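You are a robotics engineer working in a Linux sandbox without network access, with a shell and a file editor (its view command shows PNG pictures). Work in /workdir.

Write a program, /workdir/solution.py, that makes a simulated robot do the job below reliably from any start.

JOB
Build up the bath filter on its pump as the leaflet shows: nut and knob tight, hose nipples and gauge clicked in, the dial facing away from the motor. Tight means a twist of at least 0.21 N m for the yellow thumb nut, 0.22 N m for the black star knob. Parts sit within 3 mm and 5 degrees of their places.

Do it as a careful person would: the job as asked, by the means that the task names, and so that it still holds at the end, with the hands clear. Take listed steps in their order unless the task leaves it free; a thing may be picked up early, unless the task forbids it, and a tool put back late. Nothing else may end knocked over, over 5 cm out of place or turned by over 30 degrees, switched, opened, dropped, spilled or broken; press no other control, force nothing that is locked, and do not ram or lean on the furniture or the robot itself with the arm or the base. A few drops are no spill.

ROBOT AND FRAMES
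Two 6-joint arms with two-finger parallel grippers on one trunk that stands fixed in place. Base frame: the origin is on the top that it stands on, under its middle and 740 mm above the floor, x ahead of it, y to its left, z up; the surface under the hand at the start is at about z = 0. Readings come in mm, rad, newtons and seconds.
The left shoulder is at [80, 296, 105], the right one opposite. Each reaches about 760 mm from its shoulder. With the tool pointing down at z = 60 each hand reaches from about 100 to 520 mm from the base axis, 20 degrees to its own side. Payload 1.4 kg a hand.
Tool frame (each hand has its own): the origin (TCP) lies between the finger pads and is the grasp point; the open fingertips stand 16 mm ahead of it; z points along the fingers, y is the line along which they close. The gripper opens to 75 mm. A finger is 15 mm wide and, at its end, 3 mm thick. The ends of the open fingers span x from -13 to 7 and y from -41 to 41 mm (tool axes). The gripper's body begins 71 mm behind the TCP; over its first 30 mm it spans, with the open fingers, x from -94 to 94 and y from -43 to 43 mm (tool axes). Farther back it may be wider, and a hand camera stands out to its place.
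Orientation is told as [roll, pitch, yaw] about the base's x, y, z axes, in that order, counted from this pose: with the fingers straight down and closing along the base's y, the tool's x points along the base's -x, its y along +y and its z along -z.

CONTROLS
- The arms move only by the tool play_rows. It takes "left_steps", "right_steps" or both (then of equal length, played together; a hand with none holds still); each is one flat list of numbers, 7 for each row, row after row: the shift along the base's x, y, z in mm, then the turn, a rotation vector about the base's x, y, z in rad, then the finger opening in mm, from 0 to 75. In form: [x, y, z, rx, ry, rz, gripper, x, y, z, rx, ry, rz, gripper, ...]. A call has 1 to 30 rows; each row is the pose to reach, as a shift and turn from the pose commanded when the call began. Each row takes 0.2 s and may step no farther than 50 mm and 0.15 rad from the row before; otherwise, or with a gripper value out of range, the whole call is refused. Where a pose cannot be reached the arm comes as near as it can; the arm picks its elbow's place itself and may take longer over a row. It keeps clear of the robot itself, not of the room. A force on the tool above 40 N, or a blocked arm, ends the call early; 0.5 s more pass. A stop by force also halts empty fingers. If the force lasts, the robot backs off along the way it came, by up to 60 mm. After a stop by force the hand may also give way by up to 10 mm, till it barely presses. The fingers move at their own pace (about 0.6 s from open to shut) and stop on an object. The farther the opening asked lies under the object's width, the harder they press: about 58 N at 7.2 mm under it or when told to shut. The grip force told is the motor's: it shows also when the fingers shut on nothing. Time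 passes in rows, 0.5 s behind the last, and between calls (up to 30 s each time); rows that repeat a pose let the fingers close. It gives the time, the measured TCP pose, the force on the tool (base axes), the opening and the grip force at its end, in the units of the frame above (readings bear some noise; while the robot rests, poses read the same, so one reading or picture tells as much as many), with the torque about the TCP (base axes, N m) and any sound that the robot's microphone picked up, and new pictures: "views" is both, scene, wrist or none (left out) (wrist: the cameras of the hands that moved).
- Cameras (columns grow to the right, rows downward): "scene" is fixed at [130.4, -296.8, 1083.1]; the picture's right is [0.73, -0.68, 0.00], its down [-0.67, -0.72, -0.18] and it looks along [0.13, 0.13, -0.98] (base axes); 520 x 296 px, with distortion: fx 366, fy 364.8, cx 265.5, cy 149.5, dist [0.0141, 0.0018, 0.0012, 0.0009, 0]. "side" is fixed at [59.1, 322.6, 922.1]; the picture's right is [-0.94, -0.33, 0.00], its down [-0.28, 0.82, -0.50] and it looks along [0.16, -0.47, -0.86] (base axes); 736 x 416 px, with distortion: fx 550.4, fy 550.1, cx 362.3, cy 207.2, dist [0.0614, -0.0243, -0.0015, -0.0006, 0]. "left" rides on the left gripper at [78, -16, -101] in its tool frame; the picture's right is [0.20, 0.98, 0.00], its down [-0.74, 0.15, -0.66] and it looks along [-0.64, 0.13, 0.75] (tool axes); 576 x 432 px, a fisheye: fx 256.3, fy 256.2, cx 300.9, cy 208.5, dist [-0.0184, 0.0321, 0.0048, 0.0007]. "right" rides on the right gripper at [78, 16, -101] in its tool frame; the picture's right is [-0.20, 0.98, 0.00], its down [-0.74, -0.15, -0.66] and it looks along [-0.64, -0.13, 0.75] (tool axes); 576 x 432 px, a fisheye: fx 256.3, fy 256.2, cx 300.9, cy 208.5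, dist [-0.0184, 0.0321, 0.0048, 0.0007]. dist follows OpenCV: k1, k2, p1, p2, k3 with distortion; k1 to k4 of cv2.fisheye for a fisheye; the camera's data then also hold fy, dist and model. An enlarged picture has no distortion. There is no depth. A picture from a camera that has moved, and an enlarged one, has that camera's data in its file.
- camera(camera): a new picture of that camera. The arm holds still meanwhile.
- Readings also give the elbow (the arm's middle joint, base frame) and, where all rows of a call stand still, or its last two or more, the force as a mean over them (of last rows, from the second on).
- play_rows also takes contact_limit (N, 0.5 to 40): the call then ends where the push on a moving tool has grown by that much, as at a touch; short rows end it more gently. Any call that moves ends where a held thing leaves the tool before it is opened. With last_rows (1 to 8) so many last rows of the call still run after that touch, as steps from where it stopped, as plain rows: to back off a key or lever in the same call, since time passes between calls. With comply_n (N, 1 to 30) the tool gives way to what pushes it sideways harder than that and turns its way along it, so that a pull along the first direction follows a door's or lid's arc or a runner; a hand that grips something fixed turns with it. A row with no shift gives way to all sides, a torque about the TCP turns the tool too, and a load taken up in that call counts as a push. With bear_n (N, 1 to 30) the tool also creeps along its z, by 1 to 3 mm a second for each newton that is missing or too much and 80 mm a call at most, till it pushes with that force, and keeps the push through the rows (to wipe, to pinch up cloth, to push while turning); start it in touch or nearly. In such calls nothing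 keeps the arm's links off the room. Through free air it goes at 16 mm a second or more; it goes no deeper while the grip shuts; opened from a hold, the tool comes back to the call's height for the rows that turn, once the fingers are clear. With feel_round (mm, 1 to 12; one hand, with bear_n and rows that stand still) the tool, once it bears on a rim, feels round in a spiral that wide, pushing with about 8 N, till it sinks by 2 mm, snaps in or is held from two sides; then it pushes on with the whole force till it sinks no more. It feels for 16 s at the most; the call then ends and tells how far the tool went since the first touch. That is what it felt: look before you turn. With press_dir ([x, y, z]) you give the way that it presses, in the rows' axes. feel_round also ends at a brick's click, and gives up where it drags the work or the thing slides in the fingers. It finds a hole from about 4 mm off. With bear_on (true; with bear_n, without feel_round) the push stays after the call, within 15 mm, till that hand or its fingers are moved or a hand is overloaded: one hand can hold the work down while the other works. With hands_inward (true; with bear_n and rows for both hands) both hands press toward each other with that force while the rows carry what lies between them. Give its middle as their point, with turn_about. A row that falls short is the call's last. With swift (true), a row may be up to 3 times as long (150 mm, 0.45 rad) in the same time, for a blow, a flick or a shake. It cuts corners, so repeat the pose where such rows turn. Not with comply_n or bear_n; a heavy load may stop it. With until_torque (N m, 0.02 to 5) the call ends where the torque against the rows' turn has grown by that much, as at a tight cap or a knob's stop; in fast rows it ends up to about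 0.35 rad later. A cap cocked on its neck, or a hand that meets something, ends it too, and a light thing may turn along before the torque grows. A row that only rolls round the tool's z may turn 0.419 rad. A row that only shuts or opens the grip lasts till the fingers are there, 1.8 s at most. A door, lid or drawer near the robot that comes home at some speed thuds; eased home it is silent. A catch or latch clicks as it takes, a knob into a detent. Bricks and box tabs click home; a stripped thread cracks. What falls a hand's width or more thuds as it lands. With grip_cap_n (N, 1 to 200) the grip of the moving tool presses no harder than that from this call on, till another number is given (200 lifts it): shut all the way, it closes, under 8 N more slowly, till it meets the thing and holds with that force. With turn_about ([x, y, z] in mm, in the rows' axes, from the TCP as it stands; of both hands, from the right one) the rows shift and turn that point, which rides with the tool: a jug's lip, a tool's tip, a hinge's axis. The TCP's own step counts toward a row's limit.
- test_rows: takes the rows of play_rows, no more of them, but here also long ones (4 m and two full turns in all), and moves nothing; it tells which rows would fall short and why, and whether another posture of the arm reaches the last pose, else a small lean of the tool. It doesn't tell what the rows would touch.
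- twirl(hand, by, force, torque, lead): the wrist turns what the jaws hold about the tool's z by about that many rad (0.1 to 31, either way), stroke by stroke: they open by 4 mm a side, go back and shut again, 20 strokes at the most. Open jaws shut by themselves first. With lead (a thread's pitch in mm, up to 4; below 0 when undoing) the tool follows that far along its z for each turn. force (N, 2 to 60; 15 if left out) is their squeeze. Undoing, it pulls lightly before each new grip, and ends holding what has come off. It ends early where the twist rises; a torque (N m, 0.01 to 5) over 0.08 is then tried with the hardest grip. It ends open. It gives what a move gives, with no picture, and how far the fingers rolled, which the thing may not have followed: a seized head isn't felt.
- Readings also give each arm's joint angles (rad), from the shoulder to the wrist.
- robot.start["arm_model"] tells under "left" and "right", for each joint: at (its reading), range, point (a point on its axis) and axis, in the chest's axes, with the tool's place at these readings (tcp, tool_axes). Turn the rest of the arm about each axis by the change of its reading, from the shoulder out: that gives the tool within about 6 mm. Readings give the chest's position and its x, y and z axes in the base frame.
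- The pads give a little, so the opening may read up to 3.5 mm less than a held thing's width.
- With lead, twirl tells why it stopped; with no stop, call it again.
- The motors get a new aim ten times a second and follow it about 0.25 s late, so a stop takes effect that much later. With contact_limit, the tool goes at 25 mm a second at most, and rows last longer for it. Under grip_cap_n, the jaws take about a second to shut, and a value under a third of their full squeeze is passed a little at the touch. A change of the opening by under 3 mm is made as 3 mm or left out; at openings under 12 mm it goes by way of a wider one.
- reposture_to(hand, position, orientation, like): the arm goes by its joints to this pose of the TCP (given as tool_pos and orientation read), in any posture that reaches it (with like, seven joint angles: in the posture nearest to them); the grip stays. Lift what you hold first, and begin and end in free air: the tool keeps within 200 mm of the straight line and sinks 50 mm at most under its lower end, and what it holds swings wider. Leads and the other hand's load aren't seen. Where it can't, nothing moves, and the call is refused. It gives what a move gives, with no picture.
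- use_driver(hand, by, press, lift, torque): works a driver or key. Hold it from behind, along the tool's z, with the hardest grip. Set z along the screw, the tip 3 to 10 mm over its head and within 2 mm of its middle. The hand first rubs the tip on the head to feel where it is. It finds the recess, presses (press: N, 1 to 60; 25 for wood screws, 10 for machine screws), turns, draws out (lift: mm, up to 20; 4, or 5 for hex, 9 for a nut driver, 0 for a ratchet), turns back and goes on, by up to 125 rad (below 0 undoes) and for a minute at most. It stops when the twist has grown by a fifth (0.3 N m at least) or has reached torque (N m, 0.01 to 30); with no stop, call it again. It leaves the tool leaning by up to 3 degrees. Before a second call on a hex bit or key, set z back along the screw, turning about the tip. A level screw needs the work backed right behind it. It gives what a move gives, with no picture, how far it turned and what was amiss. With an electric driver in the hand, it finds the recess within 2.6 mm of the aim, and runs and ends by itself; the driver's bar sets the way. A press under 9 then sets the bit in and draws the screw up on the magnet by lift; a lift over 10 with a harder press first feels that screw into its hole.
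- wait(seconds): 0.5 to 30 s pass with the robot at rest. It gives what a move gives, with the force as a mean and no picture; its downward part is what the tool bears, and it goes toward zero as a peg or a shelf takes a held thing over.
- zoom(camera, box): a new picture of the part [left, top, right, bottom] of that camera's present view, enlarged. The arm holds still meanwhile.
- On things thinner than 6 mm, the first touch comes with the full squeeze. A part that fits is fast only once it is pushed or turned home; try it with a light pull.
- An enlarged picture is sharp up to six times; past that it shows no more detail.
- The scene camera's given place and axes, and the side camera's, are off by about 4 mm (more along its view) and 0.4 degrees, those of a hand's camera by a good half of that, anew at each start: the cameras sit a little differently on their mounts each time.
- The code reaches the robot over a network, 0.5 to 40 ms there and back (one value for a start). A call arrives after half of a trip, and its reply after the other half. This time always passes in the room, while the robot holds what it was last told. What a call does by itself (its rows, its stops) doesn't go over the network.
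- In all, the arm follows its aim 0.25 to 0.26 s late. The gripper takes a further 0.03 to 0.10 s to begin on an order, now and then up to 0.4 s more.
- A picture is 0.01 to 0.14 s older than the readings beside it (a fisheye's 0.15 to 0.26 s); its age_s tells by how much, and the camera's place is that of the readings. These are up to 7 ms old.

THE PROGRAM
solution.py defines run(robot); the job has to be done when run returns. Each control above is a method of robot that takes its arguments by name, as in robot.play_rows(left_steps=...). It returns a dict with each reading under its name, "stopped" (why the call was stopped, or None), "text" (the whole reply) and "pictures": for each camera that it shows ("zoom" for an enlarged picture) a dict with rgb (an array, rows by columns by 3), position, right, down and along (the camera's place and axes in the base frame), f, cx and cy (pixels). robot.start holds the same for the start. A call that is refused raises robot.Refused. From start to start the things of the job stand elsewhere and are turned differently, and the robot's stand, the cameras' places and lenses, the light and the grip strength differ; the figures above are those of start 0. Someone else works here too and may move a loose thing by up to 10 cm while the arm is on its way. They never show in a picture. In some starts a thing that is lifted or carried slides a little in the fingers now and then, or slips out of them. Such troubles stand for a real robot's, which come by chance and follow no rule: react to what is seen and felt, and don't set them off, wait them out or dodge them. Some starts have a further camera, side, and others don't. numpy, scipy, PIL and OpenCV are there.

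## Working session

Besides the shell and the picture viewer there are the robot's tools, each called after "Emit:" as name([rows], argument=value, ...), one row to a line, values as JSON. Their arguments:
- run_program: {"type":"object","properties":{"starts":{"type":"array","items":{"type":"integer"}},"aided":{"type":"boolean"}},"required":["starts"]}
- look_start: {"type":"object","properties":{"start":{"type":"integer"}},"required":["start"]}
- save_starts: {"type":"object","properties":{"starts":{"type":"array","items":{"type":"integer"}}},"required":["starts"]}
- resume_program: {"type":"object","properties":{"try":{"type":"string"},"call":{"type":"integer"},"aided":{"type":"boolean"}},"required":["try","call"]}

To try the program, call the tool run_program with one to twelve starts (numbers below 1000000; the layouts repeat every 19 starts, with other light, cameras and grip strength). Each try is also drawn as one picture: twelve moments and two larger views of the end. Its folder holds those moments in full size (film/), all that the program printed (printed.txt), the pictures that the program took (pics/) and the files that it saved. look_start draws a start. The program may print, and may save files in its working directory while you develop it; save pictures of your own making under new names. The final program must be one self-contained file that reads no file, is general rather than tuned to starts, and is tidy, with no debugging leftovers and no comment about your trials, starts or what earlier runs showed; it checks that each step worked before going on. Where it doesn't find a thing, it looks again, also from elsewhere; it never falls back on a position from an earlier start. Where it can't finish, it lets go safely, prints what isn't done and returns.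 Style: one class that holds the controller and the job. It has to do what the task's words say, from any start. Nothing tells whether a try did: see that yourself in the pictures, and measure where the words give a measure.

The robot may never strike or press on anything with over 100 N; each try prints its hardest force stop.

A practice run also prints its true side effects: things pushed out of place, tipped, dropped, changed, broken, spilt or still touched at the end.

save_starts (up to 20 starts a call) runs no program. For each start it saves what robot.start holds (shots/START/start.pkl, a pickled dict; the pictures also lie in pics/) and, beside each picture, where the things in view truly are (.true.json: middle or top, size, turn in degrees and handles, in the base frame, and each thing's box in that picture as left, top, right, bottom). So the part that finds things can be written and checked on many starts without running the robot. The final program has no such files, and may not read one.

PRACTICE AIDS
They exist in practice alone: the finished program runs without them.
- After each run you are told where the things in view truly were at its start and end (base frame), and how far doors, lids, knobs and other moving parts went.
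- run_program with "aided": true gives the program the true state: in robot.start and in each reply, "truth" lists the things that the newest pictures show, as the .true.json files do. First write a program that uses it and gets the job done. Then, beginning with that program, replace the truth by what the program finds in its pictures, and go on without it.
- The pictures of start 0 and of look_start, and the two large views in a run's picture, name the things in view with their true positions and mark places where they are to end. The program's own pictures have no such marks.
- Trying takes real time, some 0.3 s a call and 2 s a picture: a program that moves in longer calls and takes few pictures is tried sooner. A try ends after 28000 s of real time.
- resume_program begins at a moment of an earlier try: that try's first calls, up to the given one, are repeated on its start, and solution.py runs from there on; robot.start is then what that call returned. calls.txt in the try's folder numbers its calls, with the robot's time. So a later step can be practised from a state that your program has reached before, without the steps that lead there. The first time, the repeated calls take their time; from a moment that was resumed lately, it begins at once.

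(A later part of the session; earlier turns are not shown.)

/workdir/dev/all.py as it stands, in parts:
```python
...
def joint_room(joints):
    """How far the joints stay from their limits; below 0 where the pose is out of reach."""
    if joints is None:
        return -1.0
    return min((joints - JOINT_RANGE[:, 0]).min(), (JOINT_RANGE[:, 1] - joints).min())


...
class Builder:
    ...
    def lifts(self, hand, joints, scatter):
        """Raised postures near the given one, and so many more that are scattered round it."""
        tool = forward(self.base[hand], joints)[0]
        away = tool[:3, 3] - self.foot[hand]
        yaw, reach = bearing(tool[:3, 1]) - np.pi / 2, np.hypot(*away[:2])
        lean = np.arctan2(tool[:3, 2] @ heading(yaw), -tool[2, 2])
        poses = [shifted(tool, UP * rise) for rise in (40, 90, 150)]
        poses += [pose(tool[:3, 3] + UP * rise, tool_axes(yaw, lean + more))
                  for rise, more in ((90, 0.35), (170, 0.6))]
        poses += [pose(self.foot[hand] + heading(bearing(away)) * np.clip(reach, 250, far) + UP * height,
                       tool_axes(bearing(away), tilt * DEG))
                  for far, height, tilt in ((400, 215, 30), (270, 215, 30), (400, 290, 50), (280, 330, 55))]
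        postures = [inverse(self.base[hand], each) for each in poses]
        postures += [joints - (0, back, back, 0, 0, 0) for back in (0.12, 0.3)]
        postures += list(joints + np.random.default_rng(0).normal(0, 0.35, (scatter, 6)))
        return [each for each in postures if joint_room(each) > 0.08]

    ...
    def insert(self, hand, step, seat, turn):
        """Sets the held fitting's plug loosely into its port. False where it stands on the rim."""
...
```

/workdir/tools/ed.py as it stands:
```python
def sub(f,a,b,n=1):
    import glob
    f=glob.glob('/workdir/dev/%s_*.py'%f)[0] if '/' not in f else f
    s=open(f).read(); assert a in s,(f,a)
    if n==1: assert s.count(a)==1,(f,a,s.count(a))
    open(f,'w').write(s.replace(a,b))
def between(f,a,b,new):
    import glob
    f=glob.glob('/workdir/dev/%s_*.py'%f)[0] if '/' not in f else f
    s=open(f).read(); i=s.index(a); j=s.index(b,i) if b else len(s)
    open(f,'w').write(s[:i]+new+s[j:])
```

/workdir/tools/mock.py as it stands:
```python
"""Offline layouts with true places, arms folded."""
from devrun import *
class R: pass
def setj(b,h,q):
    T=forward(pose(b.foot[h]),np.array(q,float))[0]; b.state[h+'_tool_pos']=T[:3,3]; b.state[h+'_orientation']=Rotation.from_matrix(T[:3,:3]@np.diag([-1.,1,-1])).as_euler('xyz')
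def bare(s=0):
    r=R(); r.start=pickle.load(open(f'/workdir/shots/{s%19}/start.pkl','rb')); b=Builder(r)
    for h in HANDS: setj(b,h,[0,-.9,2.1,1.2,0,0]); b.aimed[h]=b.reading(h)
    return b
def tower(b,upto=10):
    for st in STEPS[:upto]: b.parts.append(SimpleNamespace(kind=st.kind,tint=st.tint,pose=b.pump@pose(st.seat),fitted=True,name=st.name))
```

```bash
cd /workdir; python3 - <<'E'
import sys; sys.path.insert(0,'tools')
from ed import *
sub('p5','''        return [each for each in postures if joint_room(each) > 0.08]''','''        return [np.clip(each, *(JOINT_RANGE + (0.09, -0.09)).T) for each in postures if each is not None]''')
E
export OMP_NUM_THREADS=1 OPENBLAS_NUM_THREADS=1; (timeout 570 python3 tools/fake.py 0 2 0 1 2 3 4 5 6 > /tmp/a.txt 2>&1 &  timeout 570 python3 tools/fake.py 0 2 8 9 10 11 12 13 14 16 > /tmp/b.txt 2>&1; wait); cat /tmp/a.txt /tmp/b.txt
```

```text
0 r31:2 l31:3 l31:3 r23:6 r23:4 r23:4 r-15*:16 l31:4 (r31/15 -140:3) r30:1 r45*:13 r26:3 r28:0 (r34/30 -120:4) r15*:14 r30:5 (r40/0 70:14) (r20/30 45:9) (r20/10 5:1) r0*:14 r40:5 (r11/0 0:1) r15*:11 l32:4 (r11/10 0:0) | t=527 calls 242 cpu 37
1 l31:2 l31:3 l31:3 l23:4 l23:4 l31:4 l23:4 (l31/15 -140:4) l38:0 l34:3 l28:0 (l34/30 -110:5) r30:7 (l20/0 56:7) r-15*:13 l40:3 (l11/0 0:2) r0*:11 l32:3 (l11/0 0:1) | t=411 calls 195 cpu 18
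2 r31:3 r31:3 r23:3 r23:4 r23:4 r23:4 r-15*:13 r23:4 (r31/15 -140:4) r38:0 r26:3 r28:0 (r34/30 -110:5) r30:5 (r40/-10 71:13) (r20/30 41:6) r15*:15 r32:4 (r11/10 0:1) r15*:11 l32:3 (r11/10 0:0) | t=461 calls 211 cpu 24
3 l31:3 l31:3 l31:3 l23:5 l23:4 l23:5 l23:5 (l31/15 -140:4) l38:1 l26:3 l28:0 (l34/30 -100:6) l30:9 (l40/-10 89:21) (l20/-10 59:4) r15*:11 l32:3 (l11/0 0:2) r38*:12 l40:3 (l11/0 0:1) | t=418 calls 199 cpu 21
4 r31:3 r31:3 r23:7 r31:4 l-15*:13 r31:4 r31:4 r31:4 (r31/15 -140:4) r38:1 r34:4 r28:0 (r34/30 -100:6) r0*:16 r30:6 (r40/-10 89:16) (r20/30 35:5) r32:10 r-30*:13 r32:4 (r11/10 0:0) r15*:11 l32:3 (r11/10 0:0) | t=488 calls 223 cpu 31
5 r31:2 r31:3 r31:3 r23:4 r23:4 r23:4 r23:4 (r31/15 -140:4) r38:0 r18:4 r28:1 (r34/30 -110:5) r30:5 (r40/-10 64:14) (r20/30 44:7) r0*:10 r40:3 (r11/10 0:1) r-15*:15 l32:4 (r11/10 0:0) | t=429 calls 200 cpu 19
6 r31:2 r31:3 r31:3 r23:4 r31:4 r23:4 r31:5 (r31/15 -140:3) r30:0 r18:5 r28:0 (r34/30 -120:4) r-15*:16 r30:5 (r40/0 54:15) (r20/30 50:8) r32:4 (r11/10 0:1) r0*:12 l32:4 (r11/10 0:0) | t=421 calls 199 cpu 21
8 l31:2 l31:3 l23:4 l31:4 l23:5 l23:4 l31:4 (l31/15 -140:4) l38:0 l26:3 l36:0 (l34/30 -110:5) r15*:15 r30:5 (l20/0 56:7) r32:11 (l11/0 0:2) r30*:12 l32:3 (l11/0 0:1) | t=423 calls 197 cpu 32
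9 r31:2 r31:3 r31:3 r23:4 r31:4 r23:4 r15:6 (r31/15 -140:3) r30:0 r26:3 r28:1 (r34/30 -120:4) r30:5 (r40/0 54:15) (r20/30 50:8) r-15*:13 r32:4 (r11/10 0:1) r0*:11 l32:4 (r11/10 0:0) | t=422 calls 199 cpu 20
10 l31:2 l15:5 l23:4 l31:4 l-15*:13 l23:4 l23:4 l23:4 (l31/15 -140:4) l30:0 l34:3 l36:0 (l34/30 -110:5) l0*:15 r30:5 (l20/0 56:7) r30*:12 l32:4 (l11/0 0:2) l32:3 (l11/0 0:1) | t=438 calls 202 cpu 25
11 r31:2 r31:6 r31:3 r23:4 r23:4 r23:4 r23:4 (r31/15 -140:4) r38:0 r26:3 r28:0 (r34/30 -110:5) r30:5 (r40/-10 71:13) (r20/30 41:6) r32:3 (r11/10 0:1) r40:9 (r11/10 0:0) | t=363 calls 171 cpu 17
12 r31:2 r31:3 r31:3 r23:4 r23:4 r31:4 r23:4 (r31/15 -140:4) r38:0 r26:3 r28:1 (r34/30 -110:5) r30:5 (r40/-10 71:13) (r20/30 41:6) r0*:12 r40:3 (r11/10 0:1) r15*:11 l40:4 (r11/10 0:0) | t=432 calls 201 cpu 22
13 l23:3 l31:3 l31:4 l23:4 r38*:14 l23:4 l23:4 r-15*:12 l23:4 (l31/15 -140:4) l30:1 l34:3 l28:0 (l34/30 -110:5) r30:8 (l20/0 56:7) r30*:11 l40:3 (l11/0 0:2) r30*:13 l32:4 (l11/0 0:1) | t=459 calls 216 cpu 26
14 r31:2 r31:3 r31:3 l45*:12 r23:4 r23:4 r31:5 r15:7 (r31/15 -140:3) r30:1 r18:3 r28:0 (r34/30 -110:5) r30:4 (r40/-10 71:13) (r20/30 41:6) r-15*:12 r32:4 (r11/10 0:1) r-15*:16 l32:4 (r11/10 0:0) | t=461 calls 213 cpu 26
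16 l31:2 l31:3 l31:3 l31:5 l31:5 l-15*:14 r31:4 l31:6 (l31/15 -140:4) r38:0 l26:3 r36:1 (l34/30 -95:6) r38:7 (l20/0 48:4) r15*:12 l32:4 (l11/30 0:2) r15*:13 l32:4 (l11/0 0:1) | t=486 calls 216 cpu 32
```

Emit:
run_program(starts=[0,1,3,4,6,8,9,10,13,15,17,18])

```text
start 0: the program ran to its end; ended at 641 s after 405 calls; force stops 0; side effects: none; picture: runs/024_start0/film.png
truly, at the start (base frame, mm): blue filter grid middle [235.0, 155.0, 4.0], turned -136.0 degrees; white filter disc middle [275.0, 73.0, 4.0], turned 167.0 degrees; blue filter grid middle [213.0, -229.0, 4.0], turned -59.0 degrees; black carbon disc middle [104.0, -37.0, 4.0], turned -87.0 degrees; blue filter grid middle [120.0, -129.0, 4.0], turned 117.0 degrees; steel press plate middle [119.0, 62.0, 4.0], turned 55.0 degrees; clear filter sleeve middle [332.0, -204.0, 40.0], turned 79.0 degrees; grey filter lid middle [698.0, -182.0, 7.0], turned -46.0 degrees; yellow thumb nut middle [362.0, -64.0, 7.0], turned -63.0 degrees; black star knob middle [421.0, -169.0, 15.0], turned 26.0 degrees; red hose nipple middle [460.0, -231.0, 9.0], turned 123.0 degrees; blue hose nipple middle [378.0, -275.0, 9.0], turned -44.0 degrees; pressure gauge middle [402.0, -340.0, 10.0], turned 56.0 degrees; fittings holder middle [518.0, -337.0, 12.0], turned -45.0 degrees; filter leaflet middle [526.0, 59.0, 133.0], turned -49.0 degrees; green lens middle [665.0, -414.0, 23.0], turned -45.0 degrees
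truly, at the end (base frame, mm): blue filter grid middle [270.0, -83.0, 60.0], turned -155.0 degrees; white filter disc middle [271.0, -83.0, 68.0], turned 157.0 degrees; blue filter grid middle [213.0, -229.0, 4.0], turned -59.0 degrees; black carbon disc middle [45.0, 5.0, 4.0], turned -83.0 degrees; blue filter grid middle [271.0, -83.0, 76.0], turned 149.0 degrees; steel press plate middle [119.0, 62.0, 4.0], turned 55.0 degrees; clear filter sleeve middle [332.0, -204.0, 40.0], turned 79.0 degrees; grey filter lid middle [698.0, -182.0, 7.0], turned -46.0 degrees; yellow thumb nut middle [362.0, -64.0, 7.0], turned -63.0 degrees; black star knob middle [421.0, -169.0, 15.0], turned 26.0 degrees; red hose nipple middle [460.0, -231.0, 9.0], turned 123.0 degrees; blue hose nipple middle [378.0, -275.0, 9.0], turned -44.0 degrees; pressure gauge middle [402.0, -340.0, 10.0], turned 56.0 degrees; fittings holder middle [518.0, -337.0, 12.0], turned -45.0 degrees; filter leaflet middle [526.0, 59.0, 133.0], turned -49.0 degrees
carbon disc: the disc is not where it was
carbon disc: the carbon disc is not to be seen
carbon disc: the carbon disc is not to be seen
carbon disc: the carbon disc is not to be seen
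carbon disc: the carbon disc is not to be seen
carbon disc: the carbon disc is not to be seen
Not done: carbon disc, third blue grid, steel plate, thumb nut, sleeve, lid, star knob, gauge, blue nipple, red nipple (the carbon disc is not to be seen)
left: 10 real 1233 s

start 1: the program ran to its end; ended at 1052 s after 738 calls; force stops 0; side effects: none; picture: runs/024_start1/film.png
truly, at the start (base frame, mm): blue filter grid middle [439.0, 563.0, 4.0], turned -37.0 degrees; white filter disc middle [332.0, 427.0, 4.0], turned -105.0 degrees; blue filter grid middle [241.0, 237.0, 4.0], turned 12.0 degrees; black carbon disc middle [240.0, 331.0, 4.0], turned 163.0 degrees; blue filter grid middle [402.0, 294.0, 4.0], turned -72.0 degrees; steel press plate middle [242.0, 138.0, 4.0], turned -64.0 degrees; clear filter sleeve middle [440.0, 60.0, 40.0], turned 108.0 degrees; grey filter lid middle [489.0, -78.0, 7.0], turned -159.0 degrees; yellow thumb nut middle [399.0, -28.0, 7.0], turned -34.0 degrees; black star knob middle [109.0, 91.0, 15.0], turned 21.0 degrees; red hose nipple middle [238.0, 39.0, 9.0], turned -161.0 degrees; blue hose nipple middle [318.0, 25.0, 9.0], turned -140.0 degrees; pressure gauge middle [168.0, -201.0, 10.0], turned -9.0 degrees; green lens middle [378.0, -363.0, 23.0], turned -90.0 degrees; fittings holder middle [328.0, -205.0, 12.0], turned -90.0 degrees; lens board middle [333.0, -405.0, 11.0], turned -90.0 degrees
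truly, at the end (base frame, mm): blue filter grid middle [333.0, 149.0, 60.0], turned -98.0 degrees; white filter disc middle [334.0, 149.0, 68.0], turned -164.0 degrees; blue filter grid middle [334.0, 150.0, 84.0], turned -42.0 degrees; black carbon disc middle [398.0, 296.0, 4.0], turned 126.0 degrees; blue filter grid middle [334.0, 150.0, 76.0], turned -114.0 degrees; steel press plate middle [242.0, 138.0, 4.0], turned -64.0 degrees; clear filter sleeve middle [440.0, 60.0, 40.0], turned 108.0 degrees; grey filter lid middle [489.0, -78.0, 7.0], turned -159.0 degrees; yellow thumb nut middle [399.0, -28.0, 7.0], turned -34.0 degrees; black star knob middle [109.0, 91.0, 15.0], turned 21.0 degrees; red hose nipple middle [238.0, 39.0, 9.0], turned -161.0 degrees; blue hose nipple middle [318.0, 25.0, 9.0], turned -140.0 degrees; pressure gauge middle [168.0, -201.0, 10.0], turned -9.0 degrees; spectacle frame middle [297.0, -405.0, 24.0], turned -90.0 degrees; fittings holder middle [328.0, -205.0, 12.0], turned -90.0 degrees; green lens middle [378.0, -363.0, 23.0], turned -90.0 degrees
first blue grid: the disc is not where it was
first blue grid: the first blue grid does not go onto its place
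second blue grid: the disc is not where it was
second blue grid: the disc is not where it was
carbon disc: the carbon disc does not go onto its place
carbon disc: the disc is not where it was
carbon disc: the carbon disc does not go onto its place
carbon disc: the carbon disc is not to be seen
carbon disc: the carbon disc is not to be seen
carbon disc: the carbon disc is not to be seen
Not done: carbon disc, third blue grid, steel plate, thumb nut, sleeve, lid, star knob, gauge, blue nipple, red nipple (the carbon disc is not to be seen)
left: 10 real 2116 s

start 3: the program ran to its end; ended at 628 s after 420 calls; force stops 0; side effects: none; picture: runs/024_start3/film.png
truly, at the start (base frame, mm): blue filter grid middle [149.0, 512.0, 4.0], turned 116.0 degrees; white filter disc middle [219.0, 598.0, 4.0], turned -10.0 degrees; blue filter grid middle [309.0, 415.0, 4.0], turned -38.0 degrees; black carbon disc middle [211.0, 304.0, 4.0], turned 105.0 degrees; blue filter grid middle [396.0, 356.0, 4.0], turned -14.0 degrees; steel press plate middle [125.0, 418.0, 4.0], turned -35.0 degrees; clear filter sleeve middle [209.0, 189.0, 40.0], turned 115.0 degrees; grey filter lid middle [373.0, 3.0, 7.0], turned 121.0 degrees; yellow thumb nut middle [366.0, 268.0, 7.0], turned -26.0 degrees; black star knob middle [246.0, 38.0, 15.0], turned -92.0 degrees; red hose nipple middle [364.0, 133.0, 9.0], turned -48.0 degrees; blue hose nipple middle [186.0, 58.0, 9.0], turned 135.0 degrees; pressure gauge middle [91.0, 135.0, 10.0], turned -93.0 degrees; green lens middle [328.0, -313.0, 23.0], turned -90.0 degrees; green lens middle [328.0, -397.0, 23.0], turned -90.0 degrees; filter leaflet middle [559.0, 220.0, 133.0], turned -91.0 degrees
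truly, at the end (base frame, mm): blue filter grid middle [283.0, 199.0, 92.0], turned 29.0 degrees; white filter disc middle [284.0, 200.0, 68.0], turned -92.0 degrees; blue filter grid middle [284.0, 200.0, 60.0], turned -85.0 degrees; black carbon disc middle [283.0, 200.0, 84.0], turned 148.0 degrees; blue filter grid middle [283.0, 200.0, 76.0], turned -28.0 degrees; steel press plate middle [283.0, 200.0, 100.0], turned -65.0 degrees; clear filter sleeve middle [209.0, 189.0, 40.0], turned 115.0 degrees; grey filter lid middle [373.0, 3.0, 7.0], turned 121.0 degrees; yellow thumb nut middle [366.0, 268.0, 7.0], turned -26.0 degrees; black star knob middle [246.0, 38.0, 15.0], turned -92.0 degrees; red hose nipple middle [364.0, 133.0, 9.0], turned -48.0 degrees; blue hose nipple middle [186.0, 58.0, 9.0], turned 135.0 degrees; pressure gauge middle [91.0, 135.0, 10.0], turned -93.0 degrees; spectacle frame middle [247.0, -355.0, 24.0], turned -90.0 degrees; green lens middle [328.0, -313.0, 23.0], turned -90.0 degrees; lens board middle [283.0, -355.0, 11.0], turned -90.0 degrees
thumb nut: the nut is not where it was
thumb nut: the nut is not where it was
thumb nut: the nut is not where it was
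thumb nut: the thumb nut is not to be seen
thumb nut: the thumb nut is not to be seen
thumb nut: the thumb nut is not to be seen
Not done: thumb nut, sleeve, lid, star knob, gauge, blue nipple, red nipple (the thumb nut is not to be seen)
left: 7 real 1224 s

start 4: the program ran to its end; ended at 541 s after 446 calls; force stops 0; side effects: none; picture: runs/024_start4/film.png
truly, at the start (base frame, mm): blue filter grid middle [67.0, 73.0, 4.0], turned 169.0 degrees; white filter disc middle [184.0, -60.0, 4.0], turned -63.0 degrees; blue filter grid middle [127.0, 152.0, 4.0], turned -123.0 degrees; black carbon disc middle [189.0, 68.0, 4.0], turned 135.0 degrees; blue filter grid middle [303.0, -122.0, 4.0], turned 48.0 degrees; steel press plate middle [377.0, 69.0, 4.0], turned -2.0 degrees; clear filter sleeve middle [309.0, -303.0, 40.0], turned -148.0 degrees; grey filter lid middle [155.0, -194.0, 7.0], turned -67.0 degrees; yellow thumb nut middle [289.0, -414.0, 7.0], turned -117.0 degrees; black star knob middle [88.0, -90.0, 15.0], turned -36.0 degrees; red hose nipple middle [0.0, -504.0, 9.0], turned 178.0 degrees; blue hose nipple middle [173.0, -288.0, 9.0], turned 174.0 degrees; pressure gauge middle [354.0, -548.0, 10.0], turned 0.0 degrees; filter leaflet middle [515.0, -256.0, 133.0], turned -91.0 degrees; fittings holder middle [228.0, -555.0, 12.0], turned -90.0 degrees; green lens middle [278.0, -713.0, 23.0], turned -90.0 degrees
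truly, at the end (base frame, mm): blue filter grid middle [234.0, -200.0, 76.0], turned 49.0 degrees; white filter disc middle [234.0, -200.0, 68.0], turned -129.0 degrees; blue filter grid middle [233.0, -200.0, 60.0], turned 155.0 degrees; black carbon disc middle [232.0, -200.0, 84.0], turned 94.0 degrees; blue filter grid middle [303.0, -122.0, 4.0], turned 48.0 degrees; steel press plate middle [377.0, 69.0, 4.0], turned -2.0 degrees; clear filter sleeve middle [309.0, -303.0, 40.0], turned -148.0 degrees; grey filter lid middle [155.0, -194.0, 7.0], turned -67.0 degrees; yellow thumb nut middle [289.0, -414.0, 7.0], turned -117.0 degrees; black star knob middle [88.0, -90.0, 15.0], turned -36.0 degrees; red hose nipple middle [0.0, -504.0, 9.0], turned 178.0 degrees; blue hose nipple middle [173.0, -288.0, 9.0], turned 174.0 degrees; pressure gauge middle [354.0, -548.0, 10.0], turned 0.0 degrees; fittings holder middle [228.0, -555.0, 12.0], turned -90.0 degrees; filter leaflet middle [515.0, -256.0, 133.0], turned -91.0 degrees
second blue grid: the disc is not where it was
carbon disc: the carbon disc does not go onto its place
third blue grid: the disc is not where it was
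third blue grid: the disc is not where it was
third blue grid: the left arm was held up: it fell short
third blue grid: the left arm was held up: it fell short
third blue grid: the left arm was held up: it fell short
third blue grid: the left arm was held up: it fell short
Not done: third blue grid, steel plate, thumb nut, sleeve, lid, star knob, gauge, blue nipple, red nipple (the left arm was held up: it fell short)
The left arm is not put away: the left arm was held up: it fell short
left: 9 real 1141 s

start 6: the program ran to its end; ended at 576 s after 450 calls; force stops 0; side effects: none; picture: runs/024_start6/film.png
truly, at the start (base frame, mm): blue filter grid middle [373.0, 142.0, 4.0], turned -111.0 degrees; white filter disc middle [205.0, 157.0, 4.0], turned 179.0 degrees; blue filter grid middle [290.0, 88.0, 4.0], turned 126.0 degrees; black carbon disc middle [331.0, -44.0, 4.0], turned -154.0 degrees; blue filter grid middle [252.0, -175.0, 4.0], turned -42.0 degrees; steel press plate middle [171.0, 19.0, 4.0], turned 152.0 degrees; clear filter sleeve middle [440.0, -103.0, 40.0], turned -147.0 degrees; grey filter lid middle [163.0, -344.0, 7.0], turned 162.0 degrees; yellow thumb nut middle [474.0, -266.0, 7.0], turned 169.0 degrees; black star knob middle [312.0, -369.0, 15.0], turned -77.0 degrees; red hose nipple middle [362.0, -412.0, 9.0], turned -161.0 degrees; blue hose nipple middle [206.0, -246.0, 9.0], turned -9.0 degrees; pressure gauge middle [233.0, -617.0, 10.0], turned 83.0 degrees; filter leaflet middle [630.0, -227.0, 133.0], turned -91.0 degrees; fittings holder middle [328.0, -555.0, 12.0], turned -90.0 degrees; green lens middle [378.0, -713.0, 23.0], turned -90.0 degrees
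truly, at the end (base frame, mm): blue filter grid middle [373.0, 142.0, 4.0], turned -111.0 degrees; white filter disc middle [205.0, 157.0, 4.0], turned 179.0 degrees; blue filter grid middle [290.0, 88.0, 4.0], turned 126.0 degrees; black carbon disc middle [331.0, -44.0, 4.0], turned -154.0 degrees; blue filter grid middle [334.0, -200.0, 60.0], turned -31.0 degrees; steel press plate middle [171.0, 19.0, 4.0], turned 152.0 degrees; clear filter sleeve middle [440.0, -103.0, 40.0], turned -147.0 degrees; grey filter lid middle [163.0, -344.0, 7.0], turned 162.0 degrees; yellow thumb nut middle [474.0, -266.0, 7.0], turned 169.0 degrees; black star knob middle [312.0, -369.0, 15.0], turned -77.0 degrees; red hose nipple middle [362.0, -412.0, 9.0], turned -161.0 degrees; blue hose nipple middle [206.0, -246.0, 9.0], turned -9.0 degrees; pressure gauge middle [233.0, -617.0, 10.0], turned 83.0 degrees; fittings holder middle [328.0, -555.0, 12.0], turned -90.0 degrees; filter leaflet middle [630.0, -227.0, 133.0], turned -91.0 degrees
first blue grid: the disc is not where it was
first blue grid: the disc is not where it was
first blue grid: the first blue grid cannot be lined up
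first blue grid: the first blue grid does not go onto its place
first blue grid: the first blue grid does not go onto its place
white disc: the disc is not where it was
white disc: the disc is not where it was
white disc: the disc is not where it was
white disc: the disc is not where it was
white disc: the disc is not where it was
white disc: the disc is not where it was
Not done: white disc, second blue grid, carbon disc, third blue grid, steel plate, thumb nut, sleeve, lid, star knob, gauge, blue nipple, red nipple (the disc is not where it was)
left: 12 real 1224 s

start 8: the program ran to its end; ended at 1140 s after 654 calls; force stops 0; side effects: none; picture: runs/024_start8/film.png
truly, at the start (base frame, mm): blue filter grid middle [177.0, 359.0, 4.0], turned 140.0 degrees; white filter disc middle [283.0, 537.0, 4.0], turned 78.0 degrees; blue filter grid middle [229.0, 280.0, 4.0], turned -8.0 degrees; black carbon disc middle [250.0, 80.0, 4.0], turned -111.0 degrees; blue filter grid middle [301.0, 440.0, 4.0], turned -125.0 degrees; steel press plate middle [299.0, 354.0, 4.0], turned -37.0 degrees; clear filter sleeve middle [407.0, 67.0, 40.0], turned -98.0 degrees; grey filter lid middle [318.0, -85.0, 7.0], turned -68.0 degrees; yellow thumb nut middle [245.0, 170.0, 7.0], turned 65.0 degrees; black star knob middle [147.0, -89.0, 15.0], turned -14.0 degrees; red hose nipple middle [401.0, -275.0, 9.0], turned 63.0 degrees; blue hose nipple middle [169.0, 20.0, 9.0], turned -109.0 degrees; pressure gauge middle [211.0, -271.0, 10.0], turned 79.0 degrees; green lens middle [378.0, -363.0, 23.0], turned -90.0 degrees; fittings holder middle [328.0, -205.0, 12.0], turned -90.0 degrees; lens board middle [333.0, -405.0, 11.0], turned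 -90.0 degrees
truly, at the end (base frame, mm): blue filter grid middle [333.0, 150.0, 92.0], turned 42.0 degrees; white filter disc middle [334.0, 150.0, 68.0], turned -2.0 degrees; blue filter grid middle [333.0, 151.0, 76.0], turned -61.0 degrees; black carbon disc middle [332.0, 150.0, 84.0], turned -141.0 degrees; blue filter grid middle [333.0, 149.0, 60.0], turned -180.0 degrees; steel press plate middle [332.0, 150.0, 100.0], turned -76.0 degrees; clear filter sleeve middle [333.0, 150.0, 90.0], turned -96.0 degrees; grey filter lid middle [333.0, 150.0, 131.0], turned -34.0 degrees; yellow thumb nut middle [333.0, 150.0, 111.0], turned -6.0 degrees; black star knob middle [333.0, 150.0, 152.0], turned 11.0 degrees; red hose nipple middle [354.0, 210.0, 62.0], turned 101.0 degrees; blue hose nipple middle [312.0, 210.0, 62.0], turned 28.0 degrees; pressure gauge middle [333.0, 88.0, 68.0], turned -90.0 degrees; spectacle frame middle [297.0, -405.0, 24.0], turned -90.0 degrees; fittings holder middle [328.0, -205.0, 12.0], turned -90.0 degrees; green lens middle [378.0, -363.0, 23.0], turned -90.0 degrees
blue nipple: the nipple is not where it was
left: 0 real 1838 s

start 9: the program ran to its end; ended at 1521 s after 988 calls; force stops 0; side effects: none; picture: runs/024_start9/film.png
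truly, at the start (base frame, mm): blue filter grid middle [172.0, 104.0, 4.0], turned 178.0 degrees; white filter disc middle [229.0, -40.0, 4.0], turned 97.0 degrees; blue filter grid middle [258.0, -157.0, 4.0], turned -98.0 degrees; black carbon disc middle [284.0, 58.0, 4.0], turned 176.0 degrees; blue filter grid middle [491.0, 45.0, 4.0], turned 35.0 degrees; steel press plate middle [156.0, -148.0, 4.0], turned 0.0 degrees; clear filter sleeve middle [416.0, -282.0, 40.0], turned 85.0 degrees; grey filter lid middle [282.0, -363.0, 7.0], turned -85.0 degrees; yellow thumb nut middle [476.0, -148.0, 7.0], turned -67.0 degrees; black star knob middle [198.0, -356.0, 15.0], turned 110.0 degrees; red hose nipple middle [370.0, -427.0, 9.0], turned 87.0 degrees; blue hose nipple middle [86.0, -536.0, 9.0], turned -180.0 degrees; pressure gauge middle [235.0, -482.0, 10.0], turned -94.0 degrees; filter leaflet middle [616.0, -252.0, 133.0], turned -91.0 degrees; fittings holder middle [328.0, -555.0, 12.0], turned -90.0 degrees; green lens middle [378.0, -713.0, 23.0], turned -90.0 degrees
truly, at the end (base frame, mm): blue filter grid middle [333.0, -200.0, 76.0], turned 127.0 degrees; white filter disc middle [333.0, -199.0, 68.0], turned 59.0 degrees; blue filter grid middle [333.0, -199.0, 92.0], turned -91.0 degrees; black carbon disc middle [333.0, -201.0, 84.0], turned 157.0 degrees; blue filter grid middle [333.0, -200.0, 60.0], turned 20.0 degrees; steel press plate middle [333.0, -200.0, 100.0], turned -15.0 degrees; clear filter sleeve middle [333.0, -200.0, 90.0], turned 105.0 degrees; grey filter lid middle [333.0, -199.0, 131.0], turned -64.0 degrees; yellow thumb nut middle [333.0, -200.0, 111.0], turned -157.0 degrees; black star knob middle [333.0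, -200.0, 152.0], turned 162.0 degrees; red hose nipple middle [365.0, -172.0, 59.0], turned 6.0 degrees; blue hose nipple middle [312.0, -140.0, 62.0], turned 179.0 degrees; pressure gauge middle [333.0, -262.0, 68.0], turned -89.0 degrees; fittings holder middle [328.0, -555.0, 12.0], turned -90.0 degrees; filter leaflet middle [616.0, -252.0, 133.0], turned -91.0 degrees
gauge: the gauge cannot be lined up
blue nipple: the blue nipple is not seen in its place
red nipple: the red nipple is not in its place
red nipple: the nipple is not where it was
red nipple: the red nipple is not to be seen
red nipple: the red nipple is not to be seen
red nipple: the red nipple is not to be seen
red nipple: the red nipple is not to be seen
Not done: red nipple (the red nipple is not to be seen)
left: 1 real 2672 s

start 10: the program ran to its end; ended at 238 s after 168 calls; force stops 0; side effects: none; picture: runs/024_start10/film.png
truly, at the start (base frame, mm): blue filter grid middle [149.0, 257.0, 4.0], turned 127.0 degrees; white filter disc middle [158.0, 365.0, 4.0], turned -43.0 degrees; blue filter grid middle [125.0, 145.0, 4.0], turned -77.0 degrees; black carbon disc middle [461.0, 224.0, 4.0], turned 16.0 degrees; blue filter grid middle [406.0, 460.0, 4.0], turned 78.0 degrees; steel press plate middle [425.0, 365.0, 4.0], turned -56.0 degrees; clear filter sleeve middle [445.0, -6.0, 40.0], turned 23.0 degrees; grey filter lid middle [102.0, 53.0, 7.0], turned 96.0 degrees; yellow thumb nut middle [315.0, 307.0, 7.0], turned 99.0 degrees; black star knob middle [173.0, -189.0, 15.0], turned 137.0 degrees; red hose nipple middle [256.0, 59.0, 9.0], turned 49.0 degrees; blue hose nipple middle [275.0, 129.0, 9.0], turned -108.0 degrees; pressure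 gauge middle [416.0, 95.0, 10.0], turned 105.0 degrees; green lens middle [378.0, -363.0, 23.0], turned -90.0 degrees; fittings holder middle [328.0, -205.0, 12.0], turned -90.0 degrees; lens board middle [333.0, -405.0, 11.0], turned -90.0 degrees
truly, at the end (base frame, mm): blue filter grid middle [149.0, 257.0, 4.0], turned 127.0 degrees; white filter disc middle [158.0, 365.0, 4.0], turned -43.0 degrees; blue filter grid middle [125.0, 145.0, 4.0], turned -77.0 degrees; black carbon disc middle [461.0, 224.0, 4.0], turned 16.0 degrees; blue filter grid middle [334.0, 150.0, 60.0], turned 24.0 degrees; steel press plate middle [425.0, 365.0, 4.0], turned -56.0 degrees; clear filter sleeve middle [445.0, -6.0, 40.0], turned 23.0 degrees; grey filter lid middle [102.0, 53.0, 7.0], turned 96.0 degrees; yellow thumb nut middle [315.0, 307.0, 7.0], turned 99.0 degrees; black star knob middle [173.0, -189.0, 15.0], turned 137.0 degrees; red hose nipple middle [256.0, 59.0, 9.0], turned 49.0 degrees; blue hose nipple middle [275.0, 129.0, 9.0], turned -108.0 degrees; pressure gauge middle [416.0, 95.0, 10.0], turned 105.0 degrees; spectacle frame middle [297.0, -405.0, 24.0], turned -90.0 degrees; fittings holder middle [328.0, -205.0, 12.0], turned -90.0 degrees; green lens middle [378.0, -363.0, 23.0], turned -90.0 degrees
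white disc: the disc is not held
white disc: the disc is not held
white disc: the disc is not held
white disc: the disc is not held
white disc: the disc is not held
white disc: the disc is not held
Not done: white disc, second blue grid, carbon disc, third blue grid, steel plate, thumb nut, sleeve, lid, star knob, gauge, blue nipple, red nipple (the disc is not held)
The left arm is not put away: the disc is not held
left: 12 real 502 s

start 13: the program ran to its end; ended at 1203 s after 685 calls; force stops 0; side effects: none; picture: runs/024_start13/film.png
truly, at the start (base frame, mm): blue filter grid middle [422.0, 94.0, 4.0], turned -157.0 degrees; white filter disc middle [470.0, 247.0, 4.0], turned -121.0 degrees; blue filter grid middle [305.0, 272.0, 4.0], turned 148.0 degrees; black carbon disc middle [340.0, 608.0, 4.0], turned -4.0 degrees; blue filter grid middle [228.0, 255.0, 4.0], turned 157.0 degrees; steel press plate middle [247.0, 395.0, 4.0], turned 46.0 degrees; clear filter sleeve middle [258.0, 145.0, 40.0], turned 103.0 degrees; grey filter lid middle [423.0, -124.0, 7.0], turned 178.0 degrees; yellow thumb nut middle [148.0, -246.0, 7.0], turned 17.0 degrees; black star knob middle [186.0, 43.0, 15.0], turned 163.0 degrees; red hose nipple middle [83.0, -92.0, 9.0], turned -144.0 degrees; blue hose nipple middle [293.0, 22.0, 9.0], turned 163.0 degrees; pressure gauge middle [429.0, 33.0, 10.0], turned -80.0 degrees; green lens middle [378.0, -363.0, 23.0], turned -90.0 degrees; fittings holder middle [328.0, -205.0, 12.0], turned -90.0 degrees; lens board middle [333.0, -405.0, 11.0], turned -90.0 degrees
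truly, at the end (base frame, mm): blue filter grid middle [333.0, 150.0, 92.0], turned 168.0 degrees; white filter disc middle [334.0, 150.0, 68.0], turned -126.0 degrees; blue filter grid middle [334.0, 150.0, 76.0], turned -165.0 degrees; black carbon disc middle [333.0, 149.0, 84.0], turned -79.0 degrees; blue filter grid middle [333.0, 150.0, 60.0], turned 114.0 degrees; steel press plate middle [333.0, 149.0, 100.0], turned -28.0 degrees; clear filter sleeve middle [333.0, 150.0, 90.0], turned 83.0 degrees; grey filter lid middle [333.0, 150.0, 131.0], turned -153.0 degrees; yellow thumb nut middle [333.0, 150.0, 111.0], turned 97.0 degrees; black star knob middle [333.0, 150.0, 152.0], turned 155.0 degrees; red hose nipple middle [354.0, 210.0, 62.0], turned 99.0 degrees; blue hose nipple middle [312.0, 210.0, 62.0], turned -135.0 degrees; pressure gauge middle [333.0, 88.0, 68.0], turned -90.0 degrees; spectacle frame middle [297.0, -405.0, 24.0], turned -90.0 degrees; fittings holder middle [328.0, -205.0, 12.0], turned -90.0 degrees; green lens middle [378.0, -363.0, 23.0], turned -90.0 degrees
blue nipple: the blue nipple is not in its place
left: 0 real 2082 s

start 15: the program ran to its end; ended at 1082 s after 629 calls; force stops 0; side effects: none; picture: runs/024_start15/film.png
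truly, at the start (base frame, mm): blue filter grid middle [193.0, 526.0, 4.0], turned -75.0 degrees; white filter disc middle [452.0, 313.0, 4.0], turned 159.0 degrees; blue filter grid middle [293.0, 352.0, 4.0], turned -47.0 degrees; black carbon disc middle [214.0, 357.0, 4.0], turned -21.0 degrees; blue filter grid middle [366.0, 371.0, 4.0], turned -82.0 degrees; steel press plate middle [501.0, 572.0, 4.0], turned 178.0 degrees; clear filter sleeve middle [255.0, 177.0, 40.0], turned 92.0 degrees; grey filter lid middle [325.0, -123.0, 7.0], turned -50.0 degrees; yellow thumb nut middle [297.0, -37.0, 7.0], turned 66.0 degrees; black star knob middle [259.0, 100.0, 15.0], turned 62.0 degrees; red hose nipple middle [424.0, -268.0, 9.0], turned -95.0 degrees; blue hose nipple middle [390.0, 73.0, 9.0], turned -6.0 degrees; pressure gauge middle [134.0, 121.0, 10.0], turned 84.0 degrees; green lens middle [378.0, -363.0, 23.0], turned -90.0 degrees; fittings holder middle [328.0, -205.0, 12.0], turned -90.0 degrees; lens board middle [333.0, -405.0, 11.0], turned -90.0 degrees
truly, at the end (base frame, mm): blue filter grid middle [333.0, 149.0, 60.0], turned -167.0 degrees; white filter disc middle [333.0, 150.0, 68.0], turned 134.0 degrees; blue filter grid middle [332.0, 150.0, 92.0], turned -82.0 degrees; black carbon disc middle [332.0, 150.0, 84.0], turned -111.0 degrees; blue filter grid middle [333.0, 149.0, 76.0], turned -123.0 degrees; steel press plate middle [333.0, 151.0, 100.0], turned 136.0 degrees; clear filter sleeve middle [333.0, 150.0, 90.0], turned 92.0 degrees; grey filter lid middle [333.0, 150.0, 131.0], turned -9.0 degrees; yellow thumb nut middle [333.0, 150.0, 111.0], turned 27.0 degrees; black star knob middle [333.0, 150.0, 152.0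], turned 1.0 degrees; red hose nipple middle [354.0, 210.0, 62.0], turned 84.0 degrees; blue hose nipple middle [312.0, 210.0, 62.0], turned 83.0 degrees; pressure gauge middle [333.0, 88.0, 68.0], turned -90.0 degrees; spectacle frame middle [297.0, -405.0, 24.0], turned -90.0 degrees; fittings holder middle [328.0, -205.0, 12.0], turned -90.0 degrees; green lens middle [378.0, -363.0, 23.0], turned -90.0 degrees
left: 0 real 1742 s

start 17: the program ran to its end; ended at 418 s after 275 calls; force stops 0; side effects: none; picture: runs/024_start17/film.png
truly, at the start (base frame, mm): blue filter grid middle [281.0, 50.0, 4.0], turned 116.0 degrees; white filter disc middle [354.0, -116.0, 4.0], turned 67.0 degrees; blue filter grid middle [198.0, 197.0, 4.0], turned -86.0 degrees; black carbon disc middle [115.0, -93.0, 4.0], turned 151.0 degrees; blue filter grid middle [367.0, 127.0, 4.0], turned 177.0 degrees; steel press plate middle [306.0, -25.0, 4.0], turned 88.0 degrees; clear filter sleeve middle [357.0, -284.0, 40.0], turned -13.0 degrees; grey filter lid middle [262.0, -420.0, 7.0], turned -158.0 degrees; yellow thumb nut middle [62.0, -451.0, 7.0], turned -78.0 degrees; black star knob middle [477.0, -506.0, 15.0], turned 65.0 degrees; red hose nipple middle [167.0, -484.0, 9.0], turned -90.0 degrees; blue hose nipple middle [184.0, -386.0, 9.0], turned 163.0 degrees; pressure gauge middle [421.0, -594.0, 10.0], turned 96.0 degrees; fittings holder middle [278.0, -555.0, 12.0], turned -90.0 degrees; spectacle frame middle [247.0, -755.0, 24.0], turned -90.0 degrees; green lens middle [328.0, -713.0, 23.0], turned -90.0 degrees
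truly, at the end (base frame, mm): blue filter grid middle [283.0, -200.0, 60.0], turned 77.0 degrees; white filter disc middle [354.0, -116.0, 4.0], turned 67.0 degrees; blue filter grid middle [198.0, 197.0, 4.0], turned -86.0 degrees; black carbon disc middle [115.0, -93.0, 4.0], turned 151.0 degrees; blue filter grid middle [367.0, 127.0, 4.0], turned 177.0 degrees; steel press plate middle [306.0, -25.0, 4.0], turned 88.0 degrees; clear filter sleeve middle [357.0, -284.0, 40.0], turned -13.0 degrees; grey filter lid middle [262.0, -420.0, 7.0], turned -158.0 degrees; yellow thumb nut middle [62.0, -451.0, 7.0], turned -78.0 degrees; black star knob middle [477.0, -506.0, 15.0], turned 65.0 degrees; red hose nipple middle [167.0, -484.0, 9.0], turned -90.0 degrees; blue hose nipple middle [184.0, -386.0, 9.0], turned 163.0 degrees; pressure gauge middle [421.0, -594.0, 10.0], turned 96.0 degrees; fittings holder middle [278.0, -555.0, 12.0], turned -90.0 degrees; filter leaflet middle [570.0, -107.0, 133.0], turned -87.0 degrees
white disc: the disc is not where it was
white disc: the disc is not where it was
white disc: the disc is not where it was
white disc: the white disc is not to be seen
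white disc: the white disc is not to be seen
white disc: the white disc is not to be seen
Not done: white disc, second blue grid, carbon disc, third blue grid, steel plate, thumb nut, sleeve, lid, star knob, gauge, blue nipple, red nipple (the white disc is not to be seen)
left: 12 real 886 s

start 18: the program ran to its end; ended at 137 s after 113 calls; force stops 0; side effects: none; picture: runs/024_start18/film.png
truly, at the start (base frame, mm): blue filter grid middle [317.0, 501.0, 4.0], turned -136.0 degrees; white filter disc middle [228.0, 454.0, 4.0], turned 30.0 degrees; blue filter grid middle [398.0, 255.0, 4.0], turned 52.0 degrees; black carbon disc middle [272.0, 356.0, 4.0], turned 167.0 degrees; blue filter grid middle [71.0, 524.0, 4.0], turned 105.0 degrees; steel press plate middle [262.0, 654.0, 4.0], turned -105.0 degrees; clear filter sleeve middle [136.0, 98.0, 40.0], turned -15.0 degrees; grey filter lid middle [505.0, -117.0, 7.0], turned 129.0 degrees; yellow thumb nut middle [126.0, 186.0, 7.0], turned 177.0 degrees; black star knob middle [78.0, -137.0, 15.0], turned -179.0 degrees; red hose nipple middle [125.0, -202.0, 9.0], turned -86.0 degrees; blue hose nipple middle [25.0, 89.0, 9.0], turned -162.0 degrees; pressure gauge middle [274.0, 52.0, 10.0], turned 22.0 degrees; green lens middle [328.0, -313.0, 23.0], turned -90.0 degrees; green lens middle [328.0, -397.0, 23.0], turned -90.0 degrees; lens board middle [283.0, -355.0, 11.0], turned -90.0 degrees
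truly, at the end (base frame, mm): blue filter grid middle [317.0, 501.0, 4.0], turned -136.0 degrees; white filter disc middle [228.0, 454.0, 4.0], turned 30.0 degrees; blue filter grid middle [400.0, 339.0, 4.0], turned 52.0 degrees; black carbon disc middle [272.0, 356.0, 4.0], turned 167.0 degrees; blue filter grid middle [71.0, 524.0, 4.0], turned 105.0 degrees; steel press plate middle [262.0, 654.0, 4.0], turned -105.0 degrees; clear filter sleeve middle [136.0, 98.0, 40.0], turned -15.0 degrees; grey filter lid middle [505.0, -117.0, 7.0], turned 129.0 degrees; yellow thumb nut middle [126.0, 186.0, 7.0], turned 177.0 degrees; black star knob middle [78.0, -137.0, 15.0], turned -179.0 degrees; red hose nipple middle [125.0, -202.0, 9.0], turned -86.0 degrees; blue hose nipple middle [25.0, 89.0, 9.0], turned -162.0 degrees; pressure gauge middle [274.0, 52.0, 10.0], turned 22.0 degrees; spectacle frame middle [247.0, -355.0, 24.0], turned -90.0 degrees; green lens middle [328.0, -313.0, 23.0], turned -90.0 degrees; lens board middle [283.0, -355.0, 11.0], turned -90.0 degrees
first blue grid: the disc is not where it was
first blue grid: the disc is not where it was
first blue grid: the disc is not where it was
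first blue grid: the disc is not where it was
first blue grid: the disc is not where it was
first blue grid: the disc is not where it was
Not done: first blue grid, white disc, second blue grid, carbon disc, third blue grid, steel plate, thumb nut, sleeve, lid, star knob, gauge, blue nipple, red nipple (the disc is not where it was)
left: 13 real 376 s
```

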